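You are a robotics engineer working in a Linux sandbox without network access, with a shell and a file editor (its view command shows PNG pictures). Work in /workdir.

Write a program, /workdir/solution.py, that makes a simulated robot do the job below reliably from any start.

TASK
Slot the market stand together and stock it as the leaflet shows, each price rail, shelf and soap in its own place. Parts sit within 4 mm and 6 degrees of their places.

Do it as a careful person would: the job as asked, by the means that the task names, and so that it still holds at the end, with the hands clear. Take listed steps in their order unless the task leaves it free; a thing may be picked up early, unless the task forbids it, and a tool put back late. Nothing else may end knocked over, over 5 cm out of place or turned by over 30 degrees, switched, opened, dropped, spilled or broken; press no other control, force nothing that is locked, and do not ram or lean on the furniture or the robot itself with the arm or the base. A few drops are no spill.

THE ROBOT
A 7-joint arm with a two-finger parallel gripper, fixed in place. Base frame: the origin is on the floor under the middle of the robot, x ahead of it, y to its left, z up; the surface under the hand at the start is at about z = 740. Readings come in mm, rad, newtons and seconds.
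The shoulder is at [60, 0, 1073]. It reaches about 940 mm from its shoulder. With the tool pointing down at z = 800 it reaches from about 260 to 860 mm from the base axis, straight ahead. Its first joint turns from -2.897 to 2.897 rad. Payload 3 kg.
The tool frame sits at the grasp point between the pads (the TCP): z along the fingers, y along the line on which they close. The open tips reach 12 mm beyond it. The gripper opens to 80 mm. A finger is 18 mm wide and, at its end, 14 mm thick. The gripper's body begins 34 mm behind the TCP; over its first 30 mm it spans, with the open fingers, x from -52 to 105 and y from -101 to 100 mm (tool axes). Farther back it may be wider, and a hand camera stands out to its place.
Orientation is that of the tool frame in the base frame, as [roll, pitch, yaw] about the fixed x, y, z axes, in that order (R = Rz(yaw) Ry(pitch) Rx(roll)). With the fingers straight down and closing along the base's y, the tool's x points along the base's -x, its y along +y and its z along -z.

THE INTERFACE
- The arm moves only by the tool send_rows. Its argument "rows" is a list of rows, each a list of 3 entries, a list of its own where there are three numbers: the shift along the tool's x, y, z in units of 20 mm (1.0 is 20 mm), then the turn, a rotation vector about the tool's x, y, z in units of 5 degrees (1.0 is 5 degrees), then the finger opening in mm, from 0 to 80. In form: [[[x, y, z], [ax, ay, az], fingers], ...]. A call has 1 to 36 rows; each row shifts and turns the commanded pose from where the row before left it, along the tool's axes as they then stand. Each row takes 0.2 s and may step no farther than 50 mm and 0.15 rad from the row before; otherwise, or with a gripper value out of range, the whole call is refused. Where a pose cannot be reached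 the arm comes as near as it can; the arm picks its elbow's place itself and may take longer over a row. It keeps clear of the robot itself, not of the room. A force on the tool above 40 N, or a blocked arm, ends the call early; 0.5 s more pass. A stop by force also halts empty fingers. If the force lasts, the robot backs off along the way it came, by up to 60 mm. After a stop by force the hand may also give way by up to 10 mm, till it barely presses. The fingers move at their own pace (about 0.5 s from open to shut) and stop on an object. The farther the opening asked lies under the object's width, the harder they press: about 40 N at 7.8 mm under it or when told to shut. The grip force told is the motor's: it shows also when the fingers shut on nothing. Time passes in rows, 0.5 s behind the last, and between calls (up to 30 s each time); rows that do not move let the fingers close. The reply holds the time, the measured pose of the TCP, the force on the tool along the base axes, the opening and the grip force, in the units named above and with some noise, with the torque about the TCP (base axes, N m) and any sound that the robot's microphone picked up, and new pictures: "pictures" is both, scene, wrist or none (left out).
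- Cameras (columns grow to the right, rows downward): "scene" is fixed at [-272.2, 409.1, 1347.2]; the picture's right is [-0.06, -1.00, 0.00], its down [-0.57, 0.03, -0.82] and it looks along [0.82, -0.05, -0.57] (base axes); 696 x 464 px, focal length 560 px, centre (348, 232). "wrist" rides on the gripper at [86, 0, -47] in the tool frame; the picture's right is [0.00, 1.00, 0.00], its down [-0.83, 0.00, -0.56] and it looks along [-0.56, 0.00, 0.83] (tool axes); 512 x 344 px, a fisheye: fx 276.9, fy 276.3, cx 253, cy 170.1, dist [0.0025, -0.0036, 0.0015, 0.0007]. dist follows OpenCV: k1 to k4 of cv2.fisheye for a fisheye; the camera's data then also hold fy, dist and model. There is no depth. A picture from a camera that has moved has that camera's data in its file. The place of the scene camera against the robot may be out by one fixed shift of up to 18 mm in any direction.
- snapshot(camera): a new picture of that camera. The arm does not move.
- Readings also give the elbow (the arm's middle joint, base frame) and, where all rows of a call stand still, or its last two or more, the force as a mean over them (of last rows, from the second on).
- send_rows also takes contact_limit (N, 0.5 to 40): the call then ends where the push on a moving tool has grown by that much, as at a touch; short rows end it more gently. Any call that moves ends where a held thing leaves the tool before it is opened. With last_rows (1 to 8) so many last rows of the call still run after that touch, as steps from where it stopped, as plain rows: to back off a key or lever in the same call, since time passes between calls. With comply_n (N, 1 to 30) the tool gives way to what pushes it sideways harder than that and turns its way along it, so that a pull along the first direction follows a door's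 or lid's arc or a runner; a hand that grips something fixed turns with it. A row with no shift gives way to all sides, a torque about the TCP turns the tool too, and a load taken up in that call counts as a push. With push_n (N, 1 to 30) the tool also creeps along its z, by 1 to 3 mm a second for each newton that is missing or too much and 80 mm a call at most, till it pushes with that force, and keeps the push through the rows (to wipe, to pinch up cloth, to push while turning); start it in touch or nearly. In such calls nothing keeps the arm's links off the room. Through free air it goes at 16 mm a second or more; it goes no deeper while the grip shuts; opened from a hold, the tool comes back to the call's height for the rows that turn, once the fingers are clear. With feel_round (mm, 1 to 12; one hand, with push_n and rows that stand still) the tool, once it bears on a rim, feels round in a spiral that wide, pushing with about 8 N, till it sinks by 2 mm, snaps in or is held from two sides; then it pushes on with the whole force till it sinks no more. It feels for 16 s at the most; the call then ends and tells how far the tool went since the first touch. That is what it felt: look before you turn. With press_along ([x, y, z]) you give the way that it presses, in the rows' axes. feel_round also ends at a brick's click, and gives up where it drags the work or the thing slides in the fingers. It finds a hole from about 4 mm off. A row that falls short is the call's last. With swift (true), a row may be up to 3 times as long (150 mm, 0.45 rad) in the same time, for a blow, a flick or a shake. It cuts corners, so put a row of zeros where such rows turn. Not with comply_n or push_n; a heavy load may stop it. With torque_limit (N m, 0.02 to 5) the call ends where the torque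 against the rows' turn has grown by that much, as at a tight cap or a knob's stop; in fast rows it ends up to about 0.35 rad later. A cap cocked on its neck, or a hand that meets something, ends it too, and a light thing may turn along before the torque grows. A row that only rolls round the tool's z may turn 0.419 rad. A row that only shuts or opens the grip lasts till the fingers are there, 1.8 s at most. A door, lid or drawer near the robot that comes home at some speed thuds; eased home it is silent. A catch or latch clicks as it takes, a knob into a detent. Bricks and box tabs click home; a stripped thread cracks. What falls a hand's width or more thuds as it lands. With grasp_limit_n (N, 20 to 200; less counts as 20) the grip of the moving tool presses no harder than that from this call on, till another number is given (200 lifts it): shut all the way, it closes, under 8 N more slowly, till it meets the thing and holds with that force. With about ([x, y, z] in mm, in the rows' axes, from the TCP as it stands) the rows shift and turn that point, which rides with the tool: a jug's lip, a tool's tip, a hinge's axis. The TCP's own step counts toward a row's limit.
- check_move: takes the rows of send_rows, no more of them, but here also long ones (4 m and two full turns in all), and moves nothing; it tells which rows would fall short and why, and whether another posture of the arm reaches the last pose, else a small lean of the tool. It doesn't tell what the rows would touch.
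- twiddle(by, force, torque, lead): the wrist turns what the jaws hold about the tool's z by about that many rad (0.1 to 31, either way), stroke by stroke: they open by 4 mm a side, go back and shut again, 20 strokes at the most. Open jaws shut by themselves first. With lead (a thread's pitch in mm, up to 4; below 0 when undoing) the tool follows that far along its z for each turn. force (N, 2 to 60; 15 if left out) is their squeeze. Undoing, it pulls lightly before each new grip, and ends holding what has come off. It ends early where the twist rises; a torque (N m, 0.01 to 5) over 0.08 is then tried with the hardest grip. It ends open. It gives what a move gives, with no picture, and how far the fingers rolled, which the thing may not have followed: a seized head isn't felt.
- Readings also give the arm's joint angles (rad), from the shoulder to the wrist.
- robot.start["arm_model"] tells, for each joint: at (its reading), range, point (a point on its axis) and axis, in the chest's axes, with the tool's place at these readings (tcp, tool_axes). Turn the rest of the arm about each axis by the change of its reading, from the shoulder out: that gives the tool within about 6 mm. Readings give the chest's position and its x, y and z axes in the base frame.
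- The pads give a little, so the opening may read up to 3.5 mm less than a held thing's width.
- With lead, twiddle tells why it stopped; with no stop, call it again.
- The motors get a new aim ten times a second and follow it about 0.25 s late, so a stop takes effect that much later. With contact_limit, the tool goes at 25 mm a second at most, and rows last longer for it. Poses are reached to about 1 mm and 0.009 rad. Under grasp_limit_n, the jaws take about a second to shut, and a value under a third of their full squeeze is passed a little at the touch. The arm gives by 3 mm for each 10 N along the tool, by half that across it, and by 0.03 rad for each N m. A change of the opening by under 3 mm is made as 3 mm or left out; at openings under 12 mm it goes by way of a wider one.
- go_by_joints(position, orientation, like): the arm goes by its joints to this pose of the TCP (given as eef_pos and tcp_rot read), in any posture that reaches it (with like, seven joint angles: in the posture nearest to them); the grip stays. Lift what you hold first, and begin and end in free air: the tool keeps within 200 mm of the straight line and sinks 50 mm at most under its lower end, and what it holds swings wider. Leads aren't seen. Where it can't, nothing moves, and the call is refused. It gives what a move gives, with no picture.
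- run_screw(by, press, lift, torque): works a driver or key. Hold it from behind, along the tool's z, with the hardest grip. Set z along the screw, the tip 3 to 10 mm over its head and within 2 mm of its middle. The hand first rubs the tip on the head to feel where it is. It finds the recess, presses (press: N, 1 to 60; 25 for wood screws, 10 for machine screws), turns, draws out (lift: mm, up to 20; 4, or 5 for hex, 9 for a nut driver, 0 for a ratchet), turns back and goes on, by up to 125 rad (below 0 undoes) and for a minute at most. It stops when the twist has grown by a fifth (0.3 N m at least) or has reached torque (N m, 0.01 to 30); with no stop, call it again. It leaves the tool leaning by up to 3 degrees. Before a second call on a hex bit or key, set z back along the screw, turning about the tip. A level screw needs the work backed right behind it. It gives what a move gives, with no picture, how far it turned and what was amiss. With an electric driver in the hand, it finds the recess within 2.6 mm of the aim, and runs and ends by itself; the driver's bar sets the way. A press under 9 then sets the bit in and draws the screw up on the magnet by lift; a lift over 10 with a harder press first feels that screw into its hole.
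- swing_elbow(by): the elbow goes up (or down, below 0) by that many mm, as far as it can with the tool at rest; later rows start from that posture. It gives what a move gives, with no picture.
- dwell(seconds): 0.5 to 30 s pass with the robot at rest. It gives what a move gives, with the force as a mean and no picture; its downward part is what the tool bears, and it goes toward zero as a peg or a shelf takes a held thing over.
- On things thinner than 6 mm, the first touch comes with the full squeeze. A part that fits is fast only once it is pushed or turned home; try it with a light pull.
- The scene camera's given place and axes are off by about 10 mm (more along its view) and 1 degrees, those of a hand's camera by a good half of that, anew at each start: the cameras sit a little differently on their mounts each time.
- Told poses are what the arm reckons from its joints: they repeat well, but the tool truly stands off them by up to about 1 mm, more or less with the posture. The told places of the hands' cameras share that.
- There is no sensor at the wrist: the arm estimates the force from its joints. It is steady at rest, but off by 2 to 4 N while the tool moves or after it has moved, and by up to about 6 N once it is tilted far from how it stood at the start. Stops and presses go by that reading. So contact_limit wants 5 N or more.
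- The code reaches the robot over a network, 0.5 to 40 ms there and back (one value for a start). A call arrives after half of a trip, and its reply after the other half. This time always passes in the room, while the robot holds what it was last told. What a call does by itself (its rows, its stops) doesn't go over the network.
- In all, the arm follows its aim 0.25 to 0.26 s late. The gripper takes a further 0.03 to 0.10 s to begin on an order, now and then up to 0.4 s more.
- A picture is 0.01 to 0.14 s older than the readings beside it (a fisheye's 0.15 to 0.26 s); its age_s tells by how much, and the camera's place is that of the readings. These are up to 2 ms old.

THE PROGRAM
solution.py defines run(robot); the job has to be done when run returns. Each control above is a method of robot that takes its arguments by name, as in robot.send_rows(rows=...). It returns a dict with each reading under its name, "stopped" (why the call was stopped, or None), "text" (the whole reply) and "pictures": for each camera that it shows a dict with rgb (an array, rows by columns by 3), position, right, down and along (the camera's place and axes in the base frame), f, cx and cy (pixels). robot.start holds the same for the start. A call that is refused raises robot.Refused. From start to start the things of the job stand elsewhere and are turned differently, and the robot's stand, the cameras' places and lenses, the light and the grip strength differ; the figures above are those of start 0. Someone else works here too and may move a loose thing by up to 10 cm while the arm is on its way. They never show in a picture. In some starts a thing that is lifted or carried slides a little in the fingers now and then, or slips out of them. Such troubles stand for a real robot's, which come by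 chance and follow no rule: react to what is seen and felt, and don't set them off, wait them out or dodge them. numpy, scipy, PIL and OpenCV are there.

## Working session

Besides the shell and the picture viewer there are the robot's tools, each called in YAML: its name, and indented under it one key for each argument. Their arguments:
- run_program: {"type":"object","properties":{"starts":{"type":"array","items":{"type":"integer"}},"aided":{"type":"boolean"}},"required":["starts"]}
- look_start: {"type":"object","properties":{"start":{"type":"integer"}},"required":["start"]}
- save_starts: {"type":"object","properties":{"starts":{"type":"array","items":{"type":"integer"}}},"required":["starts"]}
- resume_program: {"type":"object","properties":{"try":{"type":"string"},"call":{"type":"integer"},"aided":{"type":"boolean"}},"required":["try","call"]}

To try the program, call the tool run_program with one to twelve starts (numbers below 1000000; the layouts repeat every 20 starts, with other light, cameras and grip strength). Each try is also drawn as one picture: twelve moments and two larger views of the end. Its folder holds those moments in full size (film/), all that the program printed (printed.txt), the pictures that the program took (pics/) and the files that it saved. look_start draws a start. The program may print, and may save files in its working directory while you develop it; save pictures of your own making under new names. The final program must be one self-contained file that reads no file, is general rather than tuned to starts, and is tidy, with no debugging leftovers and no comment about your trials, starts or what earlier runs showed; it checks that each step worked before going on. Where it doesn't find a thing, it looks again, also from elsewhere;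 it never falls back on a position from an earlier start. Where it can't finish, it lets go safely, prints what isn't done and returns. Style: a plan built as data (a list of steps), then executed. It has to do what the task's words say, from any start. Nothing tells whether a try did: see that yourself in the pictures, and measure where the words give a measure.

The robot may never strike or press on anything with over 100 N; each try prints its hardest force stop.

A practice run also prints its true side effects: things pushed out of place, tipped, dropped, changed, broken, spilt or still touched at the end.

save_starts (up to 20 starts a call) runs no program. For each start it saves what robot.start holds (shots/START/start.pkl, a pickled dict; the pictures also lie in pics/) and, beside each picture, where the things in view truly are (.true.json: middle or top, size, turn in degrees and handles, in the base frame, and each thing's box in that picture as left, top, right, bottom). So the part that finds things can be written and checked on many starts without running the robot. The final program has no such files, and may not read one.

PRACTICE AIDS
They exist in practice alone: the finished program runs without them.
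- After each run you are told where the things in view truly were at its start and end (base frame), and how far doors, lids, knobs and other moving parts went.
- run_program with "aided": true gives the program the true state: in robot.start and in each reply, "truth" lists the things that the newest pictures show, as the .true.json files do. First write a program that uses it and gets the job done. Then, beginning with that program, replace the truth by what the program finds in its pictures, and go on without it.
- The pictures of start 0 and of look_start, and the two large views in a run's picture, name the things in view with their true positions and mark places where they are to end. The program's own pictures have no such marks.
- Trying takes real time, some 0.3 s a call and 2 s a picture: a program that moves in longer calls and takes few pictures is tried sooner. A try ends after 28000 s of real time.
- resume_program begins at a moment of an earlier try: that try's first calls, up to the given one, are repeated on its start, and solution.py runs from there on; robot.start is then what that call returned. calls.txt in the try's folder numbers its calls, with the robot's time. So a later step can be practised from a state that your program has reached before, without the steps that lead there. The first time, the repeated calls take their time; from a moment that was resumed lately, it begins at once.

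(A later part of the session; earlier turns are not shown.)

```bash
cd /workdir && ls dev | head -150 && wc -l src/*.py
```

```text
_sol.py
build.py
cal0.npy
cols.pkl
core.py
crop.py
drops.py
dry.py
e1.py
e10.py
e11.py
e12.py
e13.py
e14.py
e15.py
e16.py
e17.py
e18.py
e19.py
e2.py
e20.py
e21.py
e22.py
e23.py
e24.py
e25.py
e26.py
e27.py
e28.py
e29.py
e3.py
e30.py
e31.py
e32.py
e33.py
e4.py
e5.py
e6.py
e7.py
e8.py
e9.py
ed.py
explib.py
final_022.py
hook.py
inject.py
mkresume.py
mont.py
mount0.npy
mounts.pkl
resume.py
show.py
src_012
src_015
src_017
src_021
src_022
src_024
src_025
state.py
t1.py
t10.py
t11.py
t12.py
t13.py
t14.py
t15.py
t16.py
t17.py
t18.py
t19.py
t2.py
t20.py
t21.py
t22.py
t23.py
t24.py
t25.py
t26.py
t27.py
t28.py
t29.py
t3.py
t30.py
t31.py
t32.py
t33.py
t34.py
t35.py
t36.py
t37.py
t38.py
t39.py
t4.py
t40.py
t41.py
t42.py
t43.py
t44.py
t45.py
t46.py
t47.py
t48.py
t49.py
t5.py
t50.py
t51.py
t52.py
t53.py
t54.py
t55.py
t56.py
t57.py
t6.py
t60.py
t61.py
t62.py
t63.py
t64.py
t65.py
t66.py
t67.py
t68.py
t69.py
t7.py
t8.py
t9.py
tq.sh
tr.sh
vis.py
x1.py
x2.py
x3.py
   120 src/a_geometry.py
   361 src/b_shapes.py
   285 src/c_camera.py
   256 src/d_search.py
   175 src/e_arm.py
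   267 src/f_bench.py
   216 src/g_grips.py
   284 src/h_hand.py
   302 src/i_job.py
  2266 total
```

```bash
cd /workdir && cat src/i_job.py
```

```text
# ---------------------------------------------------------------- doing the job


# The ways in which a part can rest on the bare table, besides the right way up.
LYING = {"panel": (pose(pitch=90), pose(pitch=-90)), "shelf": (pose(roll=180),),
         "soap": (pose(roll=90), pose(pitch=90))}
SEAT_SPARE = -1.3                     # at a seat, whose surroundings are well known, the hand needs less room


def tip_for(thing, T):
    """How many degrees short of the pose T a fallen part may be let go, to settle or topple by itself."""
    if right_way_up(thing.T):
        return 0.0
    return 70.0 * right_way_up(T) if thing.family == "shelf" else 15.0 * (thing.family in GOODS)


class Builder(Handler):
    """Carries out the plan, and makes way where a part can't go to its seat as things stand."""

    def __init__(self, robot):
        super().__init__(robot)
        self.plan = []

    def to_do(self):
        return [step for step in self.plan if step.thing is None]

    def in_its_turn(self, thing):
        """The bench as it will be when a thing's step has come, and the place of the thing's seat then."""
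        earlier = list(itertools.takewhile(lambda step: step.kind != thing.kind, self.to_do()))
        bench, gone = copy.copy(self), {step.kind for step in earlier}
        bench.things = [other for other in self.things if other.seat is not None or other.kind not in gone]
        bench.things += [step.part_on(self.base.T) for step in earlier]
        seat = self.base.T @ self.to_do()[len(earlier)].seat
        return bench, Place(bench, thing, seat, *bench.loose(ENTRY), spare=SEAT_SPARE)

    def needed_space(self, thing):
        """The stand's parts that are still to come, and the hand where it will take and put them."""
        space = []
        for step in self.to_do():
            part = step.part_on(self.base.T)
            if part.family not in LOOSE:
                alike = [t for t in (part, *self.loose(ENTRY)) if t.kind == step.kind and t is not thing]
                space += [part, *(Thing("hand", hand_shape(30), other.T @ turn @ grip.T) for other in alike
                                  for grip in usual_grips(step.kind) for turn in turns_of(step.kind))]
        return space

    def table_spots(self, thing, rest, others):
        """Poses on the bare table for a thing that lies like `rest`, the near and roomy ones first."""
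        shape, turn = thing.shape, 360 if thing.shape.round and right_way_up(rest) else 20
        points = np.vstack([apply(other.T, other.shape.skin) for other in others])
        foot = apply(rest, lattice(shape.low, shape.high, 25))
        taken = cKDTree(points[points[:, 2] < foot[:, 2].max() + 10, :2])
        spots = np.array([(*point, yaw) for point in lattice(SHOULDER[:2] - 900, SHOULDER[:2] + 900, 15)
                          if self.on_table(point, 25) for yaw in range(0, 360, turn)])
        feet = apply_each(turned_to(np.eye(4), spots), np.unique(foot * [1, 1, 0], axis=0))[..., :2]
        room = taken.query(feet, distance_upper_bound=50)[0].min(1).clip(max=50) * self.on_table(feet, 15).all(1)
        awkward = (abs(np.linalg.norm(spots[:, :2] - SHOULDER[:2], axis=1) - 560) - 130).clip(min=0)
        cost = 0.5 * np.linalg.norm(spots[:, :2] - thing.middle[:2], axis=1) - 8 * room + 3 * awkward
        cost += 200 * ~self.on_table(spots[:, :2], 70)
        spots, chosen = spots[room > 14][np.argsort(cost[room > 14])], []
        while len(spots) and len(chosen) < 60:
            chosen.append(turned_to(rest, spots[:1])[0])
            near = np.linalg.norm(spots[:, :2] - spots[0, :2], axis=1) < 50
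            spots = spots[~near | (abs(wrap(spots[:, 2] - spots[0, 2])) > 30)]
        return chosen

    def free_spots(self, thing, avoid=()):
        """Poses in which a thing can be left: on a rack, in a slot or on the table."""
        shape, others, spots = thing.shape, [*self.besides(thing), *avoid], []
        if thing.family == "sign":
            spots += [self.panel_rack.T @ pose(0, y, 20, 90) for y in (0, -30, 30, -55, 55)]
        if thing.family == "shelf":
            racks = [rack for rack in self.things if rack.kind == "rack" and rack is not self.panel_rack]
            inner_first = sorted(racks, key=lambda rack: -sum(gap(rack.T, other.T) < 40 for other in racks))
            spots += [rack.T @ shape.laid(pose(roll=roll), rack.shape.high[2] + 1)
                      for roll in (0, 180) for rack in inner_first]
        if thing.family == "panel":
            spots += [slot @ pose(yaw=turn) for slot in self.slots for turn in (90, -90)]
        if thing.family in ("rail", "sign"):
            spots += [slot @ pose(x) @ shape.laid(pose(pitch=turn), 0)
                      for slot in self.slots for x in (0, -50, 50) for turn in (90, -90)]
        spots = [T for T in spots if clearance(shape, T, [other for other in others if other.family != "rack"]) > 14]
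        for turn in (*[np.eye(4)] * (thing.family != "panel"), *LYING.get(thing.family, [pose(roll=90)])):
            spots += self.table_spots(thing, shape.laid(turn, self.table), others)
        return spots

    def shift(self, thing, grips, keep_clear=()):
        """Move a thing toward a spot from which it can go to its seat in its turn; False if there is no way."""
        start, (later, seat) = Place(self, thing, thing.T), self.in_its_turn(thing)
        if not start.allows(grips):
            return False
        for avoid in ([*keep_clear, *self.needed_space(thing)], keep_clear):
            spots = [Place(self, thing, T, spare=1.5, tip=tip_for(thing, T)) for T in self.free_spots(thing, avoid)]
            move = route(start, spots, grips,
                         lambda T: link(Place(later, thing, T, spare=2.0), seat, usual_grips(thing.kind)))
            if move:
                self.take(thing, move)
                self.set_down(move.end)
                if move.end[2, :3] @ move.rest[2, :3] < 0.8:
                    thing.T = move.rest
                    self.find_again(thing)
                return True
        return False

    def set_aside(self, thing, keep_clear=()):
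        return any(self.shift(thing, grips(thing.kind), keep_clear) for grips in (usual_grips, all_grips))

    def look_at_far_goods(self):
        """Measure more closely the goods that the survey saw only from afar."""
        for thing in self.loose(GOODS):
            if not reachable(thing.kind, toward_robot(thing.T, 1), 20):
                with suppress(Trouble):
                    self.find_again(thing)

    def fetch_stranded(self):
        """Fetch one of the goods that the stand would cut off; False if none needs it or can be had yet."""
        for thing in self.loose(GOODS):
            later = self.in_its_turn(thing)[0]
            if not Place(later, thing, thing.T, *later.loose(GOODS), spare=2.0).allows(usual_grips(thing.kind)):
                if self.set_aside(thing):
                    return True
        return False

    def clear_way(self, thing, goal, grips):
        """Set aside a thing that keeps the hand from another or from its seat; False if none can be."""
        for families in (LOOSE, ENTRY):
            loose = [other for other in self.loose(families) if other is not thing]
            start, end = Place(self, thing, thing.T, *loose), Place(self, thing, goal, *loose, spare=SEAT_SPARE)
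            move = link(start, end, grips) or link(start, start, grips)
            if move:
                tools = [backed(T @ move.grip.T, by) for T in (move.start, move.end) for by in (0, 20)]
                arm = [Thing("hand", hand_shape(round(move.grip.opening)), tool) for tool in tools]
                arm += [Thing("arm", shape, T) for tool in tools for shape, T in arm_links(tool)]
                room = {other: clearance(other.shape, other.T, arm) for other in loose}
                return any(self.set_aside(other, arm) for other in sorted(room, key=room.get) if room[other] < 6)
        return False

    def draw_shelf_nearer(self, shelf):
        """Slide a shelf along its bars until the hand can reach down on it."""
        if not self.measure(shelf, [self.look_at(shelf.middle)]):
            self.find_again(shelf)
        T, others = toward_robot(shelf.T), [thing for thing in self.besides(shelf) if thing.family != "rack"]
        distance = 5
        while (not reachable(shelf.kind, T @ pose(y=-distance), 14)
               and clearance(shelf.shape, T @ pose(y=-distance - 5), others) > 5 and distance < 110):
            distance += 5
        pocket = min(POCKETS[shelf.kind.split()[0]], key=abs)
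        self.drag(shelf, T @ pose(pocket, -3, POCKET_FLOOR + 1.1), 0, distance + 6)
        shelf.T = T @ pose(y=-distance)

    def place_base(self):
        """Choose the stand's front, and draw the base nearer if a seat is out of reach."""
        def pull_needed(T):
            along = toward_robot(T)[:3, 1]
            return next((d for d in range(0, 70, 5) if all(
                reachable(step.kind, shifted(T, -d * along) @ step.seat, 10) for step in self.plan)), 70)

        def cost(T):
            aside = abs(wrap(yaw_of(T) + 90 - bearing_of(T[:3, 3])))
            parts = [step.part_on(T) for step in self.plan]
            blocked = sum(not Place(self, part, part.T, *self.loose(), spare=SEAT_SPARE).allows(usual_grips(part.kind))
                          for part in parts)
            return aside / 5 + pull_needed(T) + 5 * blocked + 500 * (aside > 115)

        self.move_stand(min((self.base.T @ pose(yaw=turn) for turn in (0, 180)), key=cost))
        distance = pull_needed(self.base.T)
        if distance:
            T = toward_robot(self.base.T)
            after = Thing("base", self.base.shape, shifted(self.base.T, -distance * T[:3, 1]))
            for thing in self.loose():
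                if clearance(thing.shape, thing.T, [after]) < 8:
                    self.set_aside(thing, [after])
            self.measure_stand([self.look_at(self.base.middle)])
            T = toward_robot(self.base.T)
            depth = apply(inv(T) @ self.base.T, self.base.shape.skin)[:, 1].max()
            self.drag(self.base, T @ pose(0, depth + 13, 9), 80, distance + 7)
            self.move_stand(shifted(self.base.T, -distance * T[:3, 1]))
            self.measure_stand([self.look_at(self.base.middle)])

    def put_in(self, step, thing, move):
        seat = inv(self.base.T) @ move.end
        self.take(thing, move)
        self.insert(step, seat)
        step.thing, thing.seat, thing.T = thing, seat, self.base.T @ seat
        self.check([step], [self.look_at(thing.middle, 25, 55, 260)])

    def attempt(self, step):
        """Put a step's part in its seat, or do the next thing that this needs."""
        if step.kind in self.missing:
            self.find_kit([])
        if len(self.stand()) == 1:
            self.place_base()
        if step.kind.split()[-1] not in GOODS and self.fetch_stranded():
            return
        part = step.part_on(self.base.T)
        in_seat = [thing for thing in self.loose(ENTRY) if clearance(part.shape, part.T, [thing]) < 1]
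        if any(self.set_aside(thing, [part]) for thing in in_seat if thing.kind != step.kind):
            return
        things = [thing for thing in in_seat or self.loose(ENTRY) if thing.kind == step.kind]
        seats = {thing: Place(self, thing, part.T, spare=SEAT_SPARE) for thing in things}
        for grips in (usual_grips(step.kind), all_grips(step.kind)):
            moves = {thing: link(Place(self, thing, thing.T), seats[thing], grips) for thing in things}
            for thing in sorted(filter(moves.get, things), key=lambda thing: moves[thing].cost):
                return self.put_in(step, thing, moves[thing])
            for thing in things:
                flat = thing.family == "shelf" and thing.level and right_way_up(thing.T)
                if flat and not reachable(thing.kind, toward_robot(thing.T), 4):
                    return self.draw_shelf_nearer(thing)
                seat_free = seats[thing].allows(usual_grips(step.kind))
                if seat_free and self.shift(thing, grips) or self.clear_way(thing, part.T, grips):
                    return
        for thing in things:
            self.find_again(thing)
        raise Trouble(f"the {step.kind} can't be reached" if things else f"no {step.kind} is to be seen")

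    def check(self, steps, views):
        """Take back the steps whose parts the views don't show in their seats."""
        self.measure_stand(views)
        for step in steps:
            if not self.sits(step.thing, views):
                print(f"The {step.kind} doesn't sit right.")
                step.thing = None

    def check_all(self):
        """Look the finished stand over; its rails are now covered, and held down, by the shelves."""
        views = [self.look_at(self.base.middle + 90 * UP, turn, 55, 330) for turn in (-25, 25)]
        self.check([step for step in self.plan if step.thing.family != "rail"], views)

    def put_back(self):
        """Leave the held part where it came from, or else wherever its hold allows."""
        thing, grip = self.held, Grip(inv(self.hold), self.grasp.width, self.grasp.opening, least=0.5)
        for T in [thing.T] * thing.level + self.free_spots(thing):
            cost, spot = Place(self, thing, T).way(grip)
            if cost < np.inf:
                return self.set_down(spot)
        self.lay_down()
        self.find_again(thing)

    def lay_down(self):
        """Lower the held part until it meets something, and let go."""
        height = self.held.shape.lowest(self.arm.tool @ self.hold) - self.table
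        self.arm.feel(raised(self.arm.tool, -height - 5), 4.0, 6.0)
        self.let_go()

    def recover(self):
        """Get the hand free after trouble, and see where its part has gone."""
        thing = self.held
        if thing and self.arm.empty:
            self.held, thing.T = None, self.arm.tool @ self.hold
            self.arm.grip(self.grasp.opening)
            self.arm.rise(40)
            return self.find_again(thing)
        if self.aim is not None:
            self.shunned.append(self.aim)
        self.arm.rise(20, 6.0)
        if thing:
            self.put_back()

    def carry_out(self):
        """Do the first step that isn't done, until all are and a last look confirms it."""
        troubled, tries = False, {step: 0 for step in self.plan}
        while troubled or self.to_do():
            step = next(iter(self.to_do()), self.plan[-1])
            tries[step] += 1
            if tries[step] > 20:
                raise Trouble(f"the {step.kind} can't be put in place")
            try:
                if troubled:
                    self.recover()
                else:
                    self.attempt(step)
                troubled, self.aim = False, None
                if not self.to_do():
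                    self.check_all()
            except Trouble as trouble:
                print(f"{step.kind}: {trouble}")
                troubled = True

    def withdraw(self):
        """Set down what is still held, and take the hand clear."""
        if self.held and not self.arm.empty:
            self.lay_down()
        self.held, self.arm.least_opening = None, -np.inf
        self.arm.rise(60)
        self.travel(from_polar(450, to_polar(self.arm.tool)[1], TABLE + 380, 0, 0, 0))


def run(robot):
    builder = Builder(robot)
    try:
        builder.plan = make_plan(*builder.read_leaflet(builder.survey()))
        builder.look_at_far_goods()
        builder.carry_out()
    except Exception as trouble:
        print(f"Giving up: {trouble}")
    with suppress(Trouble):
        builder.withdraw()
    undone = [f"{step.kind} ({step.place})" for step in builder.to_do()]
    if builder.plan and not undone:
        print("The stand is built and stocked.")
    else:
        print("Not done:", ", ".join(undone) or "the whole stand")
```

```bash
cd /workdir && cat src/h_hand.py
```

```text
# ---------------------------------------------------------------- measuring, taking and putting

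NUDGES = (0, 0, 4, -4)
SEATED = spread_of(1, 1, 1, 0.7, 0.7, 0.7)


def in_place(thing, T):
    """Whether the pose T is, with some margin, as good as the thing's own."""
    off = untwist(inv(thing.T) @ T) * [1, 1, 1, 1, 1, not thing.shape.round]
    return np.linalg.norm(off[:3]) < 3.2 and np.linalg.norm(off[3:]) < np.radians(4.5)


class Handler(Bench):
    """Takes parts and puts them down, by eye and by feel."""

    def stand(self):
        return [thing for thing in self.besides() if thing.seat is not None]

    def loose(self, families=LOOSE):
        return [thing for thing in self.besides() if thing.family in families and thing.seat is None]

    def fit_stand(self, views, parts, sigma, span=np.zeros(6), T=None):
        shape = joined([(part.shape, part.seat) for part in parts])
        T = self.base.T if T is None else T
        others = [Thing(t.kind, t.shape, t.T if t.seat is None else T @ t.seat) for t in self.besides(*parts)]
        if self.held:
            others += [Thing("held", self.held.shape, view.tool @ self.hold) for view in views]
        return fit_widely(views, shape, T, sigma, span, others)

    def move_stand(self, T):
        for part in self.stand():
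            part.T = T @ part.seat

    def measure_stand(self, views):
        """Note where the stand is now; False if it has been moved."""
        known = self.base.T
        fit = self.fit_stand(views, self.stand(), RESTING * [0.6, 0.6, 1, 1, 1, 0.3])
        if fit.share < 0.75 or not fit.good:
            fit = self.find_stand()
        self.move_stand(upright(fit.T, self.table))
        return gap(known, fit.T) < 8 and turn_between(known, fit.T) < 3

    def find_stand(self):
        """Look for the stand from farther off."""
        shape = joined([(part.shape, part.seat) for part in self.stand()])
        known, near, views = self.base.T, self.base.T[:2, 3], []
        for turns in ((-30, 30), (0, 70)):
            views += [self.look_at(self.base.middle, turn, 65, 400) for turn in turns]
            found = search(views, shape, pose(z=self.table), near - 135, near + 135, self.on_table, 3)
            best = best_of(self.fit_stand(views, self.stand(), RESTING, ASTRAY, turned_like(T, known))
                           for T in (known, *(T for _, T in found)))
            if best.good and best.share > 0.68:
                return best
        raise Trouble("the stand can't be made out")

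    def measure(self, thing, views, span=ASTRAY):
        """Note where a thing at rest is now; False if the views don't show it there."""
        fit = fit_widely(views, thing.shape, thing.T, RESTING if thing.level else LEANING, span, self.besides(thing))
        if fit.good and fit.share > 0.63:
            thing.T = fit.T
            return True
        return False

    def measure_hold(self, view):
        """Note how the held part sits between the fingers, where it may have slid or swung."""
        sigma = spread_of(1.5, 1.0, 1.5, 1.0 if self.held.family == "shelf" else 0.2, 1.5, 0.2)
        views, down = [view.from_tool(), self.scene().from_tool()], unit(-view.tool[2, :3] * [1, 0, 1])
        others = [Thing("hand", hand_shape(round(view.opening)), np.eye(4))]
        others += [Thing(part.kind, part.shape, inv(view.tool) @ part.T) for part in self.stand()]

        def fit_from(start):
            fit = fit_widely(views, self.held.shape, start, sigma, spread_of(12, 2, 12, 0, 10, 0), others, np.eye(4))
            far = gap(fit.T, self.hold) > 4 or turn_between(fit.T, self.hold) > 5       # that needs more proof
            if (fit.T @ self.grasp.T)[:3, 3] @ down < -5:                               # nothing slides upward
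                return Fit(self.hold, 0.0, 0, -np.inf)
            return replace(fit, count=fit.count - 20 * far, merit=fit.merit - 8 * far)

        fit = fit_from(self.hold)
        if fit.share < 0.75 or fit.count < 45:
            starts = [shifted(self.hold, slide * down) for slide in (8, 16, 24)]
            starts += [pose(pitch=swing) @ self.hold for swing in range(-90, 91, 18) if swing and not fit.good]
            fit = best_of([fit, *map(fit_from, starts)])
        if fit.good:
            self.hold = fit.T

    def fit_freely(self, thing, views, near, far, starts=()):
        """The best fit of a thing that may lie anyhow, most likely within `far` of a point; else a guess or None."""
        shape, others = thing.shape, self.besides(thing)
        sigma, solid = spread_of(5, 5, 5, *[300 / shape.radius] * 3), [t for t in others if t.family != "rack"]
        faded = [unexplained(view, others, self.floor_in(view)) for view in views]

        def borne_out(T):
            blot = pose(*apply(T, shape.middle)[:2], shape.lowest(T))
            looks = [(shape, T), (SHAPES["blot"], blot)] if thing.kind == "tin" else [(shape, T)]
            return any(support(faded, look, at[None]) > 0.3 for look, at in looks)

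        def possible(fit):
            return (fit.count and clearance(shape, fit.T, solid) > -3.5 and overlap(shape, fit.T, solid) < 0.2
                    and shape.lowest(fit.T) > self.table - 6 and self.room(shape, fit.T, thing) < 15
                    and borne_out(fit.T))

        starts = [*starts, *self.guesses(thing, faded, near - far, near + far)]
        fits = [fit_edges(views, shape, T, sigma, others) for start in starts for T in flips(shape, start)]
        fits = [fit_widely(views, shape, right_end_up(views, shape, fit.T), sigma, 2 * sigma, others)
                for fit in sorted(filter(possible, fits), key=lambda fit: -fit.merit)[:3]]
        fits = [fit for fit in fits if fit.good and possible(fit)]
        return best_of(fits) if fits else Fit(starts[0], 0.0, 0, -np.inf) if starts else None

    def guesses(self, thing, faded, *box):
        """Poses that a lost thing may have: lying anyhow, or level within a box."""
        shape, rests = thing.shape, [(thing.shape, self.rest(thing.kind))]
        found = search_freely(faded, shape, self.table, self.on_table)
        if thing.family == "shelf":
            rests = [(side, side.laid(pose(roll=roll), self.table + z))
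                     for side, roll in ((shape, 0), (shape.under, 180)) for z in (0, 14, 26, 42, 64, 100)]
        if thing.kind == "tin":
            blots = search(faded, SHAPES["blot"], pose(z=self.table), *box, lambda at: self.on_table(at, 5), 3)
            turns = [np.eye(4), *(pose(yaw=yaw, roll=90) for yaw in range(0, 180, 20))]
            found += [T @ shape.laid(turn, 0) for score, T in blots if score > 0.4 for turn in turns]
        return found + [T for side, rest in rests for _, T in search(faded, side, rest, *box, self.on_table, 3)]

    def find_again(self, thing):
        """Look for a thing that may lie anyhow, round where it was last known and then all over the table."""
        bearing, last = bearing_of(self.base.middle), np.r_[thing.middle[:2], self.table + 20]
        nearby = (self.look_at(last, turn, 65, 400) for turn in (-50, 0, 50))
        all_over = (self.look_down(radius, bearing + turn) for turn in (35, 5, -25) for radius in (400, 720))
        for looks, near, far in ((nearby, last, 200), (all_over, self.base.middle, 600)):
            fit = self.fit_freely(thing, list(looks), near[:2], far)
            if fit:
                thing.T = fit.T
                views = [self.look_at(thing.middle, turn, 58, 170 + thing.shape.radius) for turn in (65, 0, -65)]
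                fit = self.fit_freely(thing, views, thing.T[:2, 3], 60, [thing.T])
                if fit.share > 0.65 and fit.count > 70:
                    return self.note_pose(thing, views, fit)
        thing.T, thing.level = pose(*last[:2]), False     # on the floor, for all that is known
        raise Trouble(f"the {thing.kind} is nowhere to be seen")

    def note_pose(self, thing, views, fit):
        """Note a thing's pose: squarely at rest if the views bear that out, else as fitted; and its neighbours'."""
        heights = {0.0, 20.0, REST_HEIGHT.get(thing.family, 0.0) * right_way_up(fit.T)}
        square = best_of(fit_edges(views, thing.shape, squared(thing.shape, fit.T, self.table + height), RESTING,
                                   self.besides(thing)) for height in heights)
        thing.level = bool(square.merit > fit.merit - 0.15 * abs(fit.merit) - 5)
        thing.T, self.close_views = square.T if thing.level else fit.T, {thing: views}
        for other in self.loose(ENTRY):
            if other is not thing and clearance(other.shape, other.T, [thing]) < 20:
                self.measure(other, views)

    def take(self, thing, move):
        """Look at a thing from just before it, grip it and lift it."""
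        grip, thing.T, self.aim = move.grip, move.start, move.start @ move.grip.T
        self.straighten_arm()
        views, self.close_views = self.close_views.get(thing, []), {}
        if not views and not thing.level:
            views = [self.look_at(thing.middle, turn, 55, 250) for turn in (-40, 40)]
        for span, places in ((ASTRAY, ((85, 0), (32, 50), (32, 25))), (0 * ASTRAY, ((32, 0), (20, 25)))):
            hovers = [nearest_reached(raised(backed(thing.T @ grip.T, back), up)) for back, up in places]
            self.travel(max(hovers, key=lambda tool: min(self.hand_room(tool), 6)))
            if span.any():
                self.arm.grip(grip.opening)
            views.append(self.picture())
            if not self.measure(thing, views, span):
                self.find_again(thing)
                raise Trouble(f"the {thing.kind} isn't where it was")
        seen = thing.T @ grip.T
        goal = raised(seen, max(0.0, self.table + 0.5 - hand_shape(round(grip.opening)).lowest(seen)))
        if self.arm_room(goal, grip.opening, thing, floor=-3.0) < grip.least - 2:
            raise Trouble(f"the {thing.kind} has been moved")
        self.arm.line(backed(goal, 22))
        if not self.arm.feel(goal, 3.0) and gap(self.arm.tool, goal) > 2.5:
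            raise Trouble(f"the fingers met something on their way to the {thing.kind}")
        self.arm.settle(goal)
        if not -5 < self.arm.grip(0, 25 if thing.family in GOODS else 200) - grip.width < 4:
            self.arm.grip(grip.opening)
            self.arm.back_off(20)
            raise Trouble(f"the fingers missed the {thing.kind}")
        if thing.level and self.in_slot(thing.shape, thing.T):
            self.slots.append(upright(thing.T, self.table + RACK_FLOOR) @ pose(yaw=90 * (thing.kind == "panel")))
        slide = (inv(seen) @ self.arm.tool)[:3, 3] * [1, 0, 1]
        self.held, self.hold, self.grasp = thing, inv(grip.T @ pose(*slide)), grip
        self.arm.least_opening = grip.width / 2
        if not self.arm.rise(30, 6.0):
            raise Trouble(f"the {thing.kind} didn't come up")

    def in_slot(self, shape, T):
        return abs(shape.lowest(T) - self.table - RACK_FLOOR) < 2

    def lower(self, goal, entry):
        """Feel the held part down to the pose `goal`, from `entry` above it; True once it is there."""
        tool = goal @ inv(self.hold)
        if gap(self.arm.tool, tool) > entry + 20:
            self.travel(raised(tool, entry + 8))
        if self.arm.settle(raised(tool, entry + 2)):
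            self.arm.feel(raised(tool, -4), 1.5)
            if self.arm.tool[2, 3] - tool[2, 3] > 1.8:
                self.arm.feel_round()
            if self.arm.tool[2, 3] - tool[2, 3] < max(2.8, min(entry / 3, 6.0)):
                return True
        self.arm.rise(max(8.0, tool[2, 3] + entry + 8 - self.arm.tool[2, 3]), 6.0)
        return False

    def hover(self, goal, height):
        """Bring the held part that high over the pose `goal`, and measure its hold there."""
        self.aim = goal @ inv(self.hold)
        if reach_margin(self.aim) < -12 or self.arm_room(self.aim, self.grasp.width, floor=-3.0) < -2:
            raise Trouble(f"the {self.held.kind} has shifted in the fingers")
        tool = nearest_reached(raised(self.aim, height))
        if gap(self.arm.tool, tool) > 60 or turn_between(self.arm.tool, tool) > 30:
            self.travel(tool)
        elif not self.arm.feel(tool, 5.0, 12.0):
            self.arm.rise(10)
        view = self.picture()
        self.measure_hold(view)
        return view

    def let_go(self):
        self.arm.rise(0.7)
        thing, self.held = self.held, None
        thing.T = self.arm.tool @ self.hold
        self.arm.grip(self.grasp.opening)
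        self.arm.back_off(20)
        self.arm.rise(25)

    def insert(self, step, seat):
        """Bring the held part over its seat, measure both, and feel it home."""
        entry = ENTRY[self.held.family]
        guides = [part for part in self.stand() if part.kind in step.guides]
        for height, nudge in [(50, None), *((8, nudge) for nudge in NUDGES)]:
            view = self.hover(self.base.T @ seat, entry + height)
            if not self.measure_stand([view]):
                raise Trouble("the stand has been moved")
            if nudge is not None:
                fit = self.fit_stand([view], guides, spread_of(1, 1, 0.3, 0.1, 0.1, 0.3))
                if self.lower((fit.T if fit.good else self.base.T) @ pose(nudge) @ seat, entry):
                    return self.let_go()
        raise Trouble(f"the {step.kind} doesn't go in")

    def set_down(self, spot):
        """Stand the held part on something level, or in a slot."""
        thing, slotted = self.held, self.in_slot(self.held.shape, spot)
        entry, across = 18.0 if slotted else 4.0, np.eye(3)[np.argmin(thing.shape.high - thing.shape.low)]
        self.hover(spot, entry + 45)
        for nudge in NUDGES:
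            self.hover(spot, entry + 8)
            if self.lower(spot @ pose(*nudge * across), entry):
                self.let_go()
                thing.T = squared(thing.shape, thing.T, thing.shape.lowest(spot))
                thing.level = bool(right_way_up(spot) or not slotted)
                return
        raise Trouble(f"the {thing.kind} can't be set down there")

    def sits(self, thing, views):
        """Whether a part shows in its seat, in these views or further ones; if not, note where it shows."""
        for turn in (None, -45, 50):
            if turn is not None:
                views = [*views[-2:], self.look_at(thing.middle, turn, 50, 230)]
            fit = fit_edges(views, thing.shape, thing.T, SEATED, self.besides(thing), (3, 2, 2, 2))
            if fit.good and fit.share > 0.7 and in_place(thing, fit.T):
                return True
        fit = fit_widely(views, thing.shape, thing.T, 4 * SEATED, 8 * SEATED, self.besides(thing))
        if fit.good and in_place(thing, fit.T):
            return True
        thing.T, thing.seat, thing.level = fit.T, None, False
        if not fit.good or fit.share < 0.7:
            with suppress(Trouble):
                self.find_again(thing)
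        return False

    def drag(self, thing, tip, opening, distance):
        """Hook the fingers in at `tip`, a pose on the thing, and draw it that far toward the robot."""
        pull = -distance * tip[:3, 1]
        grip = Grip(np.eye(4), 0, opening, least=-1.0)
        cost, goal = min(((hand_cost(self, T, grip, 0), T) for T in hook_poses(tip)), key=lambda way: way[0])
        if cost == np.inf:
            raise Trouble(f"the {thing.kind} is out of reach")
        self.arm.grip(opening)
        self.travel(raised(goal, 25))
        self.arm.settle(raised(goal, 18))
        if not self.arm.feel(goal, 1.0, 6.0):
            self.arm.rise(1.2)
        self.arm.feel(shifted(self.arm.tool, pull), 3.0, 25.0)
        self.arm.line(shifted(self.arm.tool, 3 * tip[:3, 1] + 35 * UP), 8.0)
```

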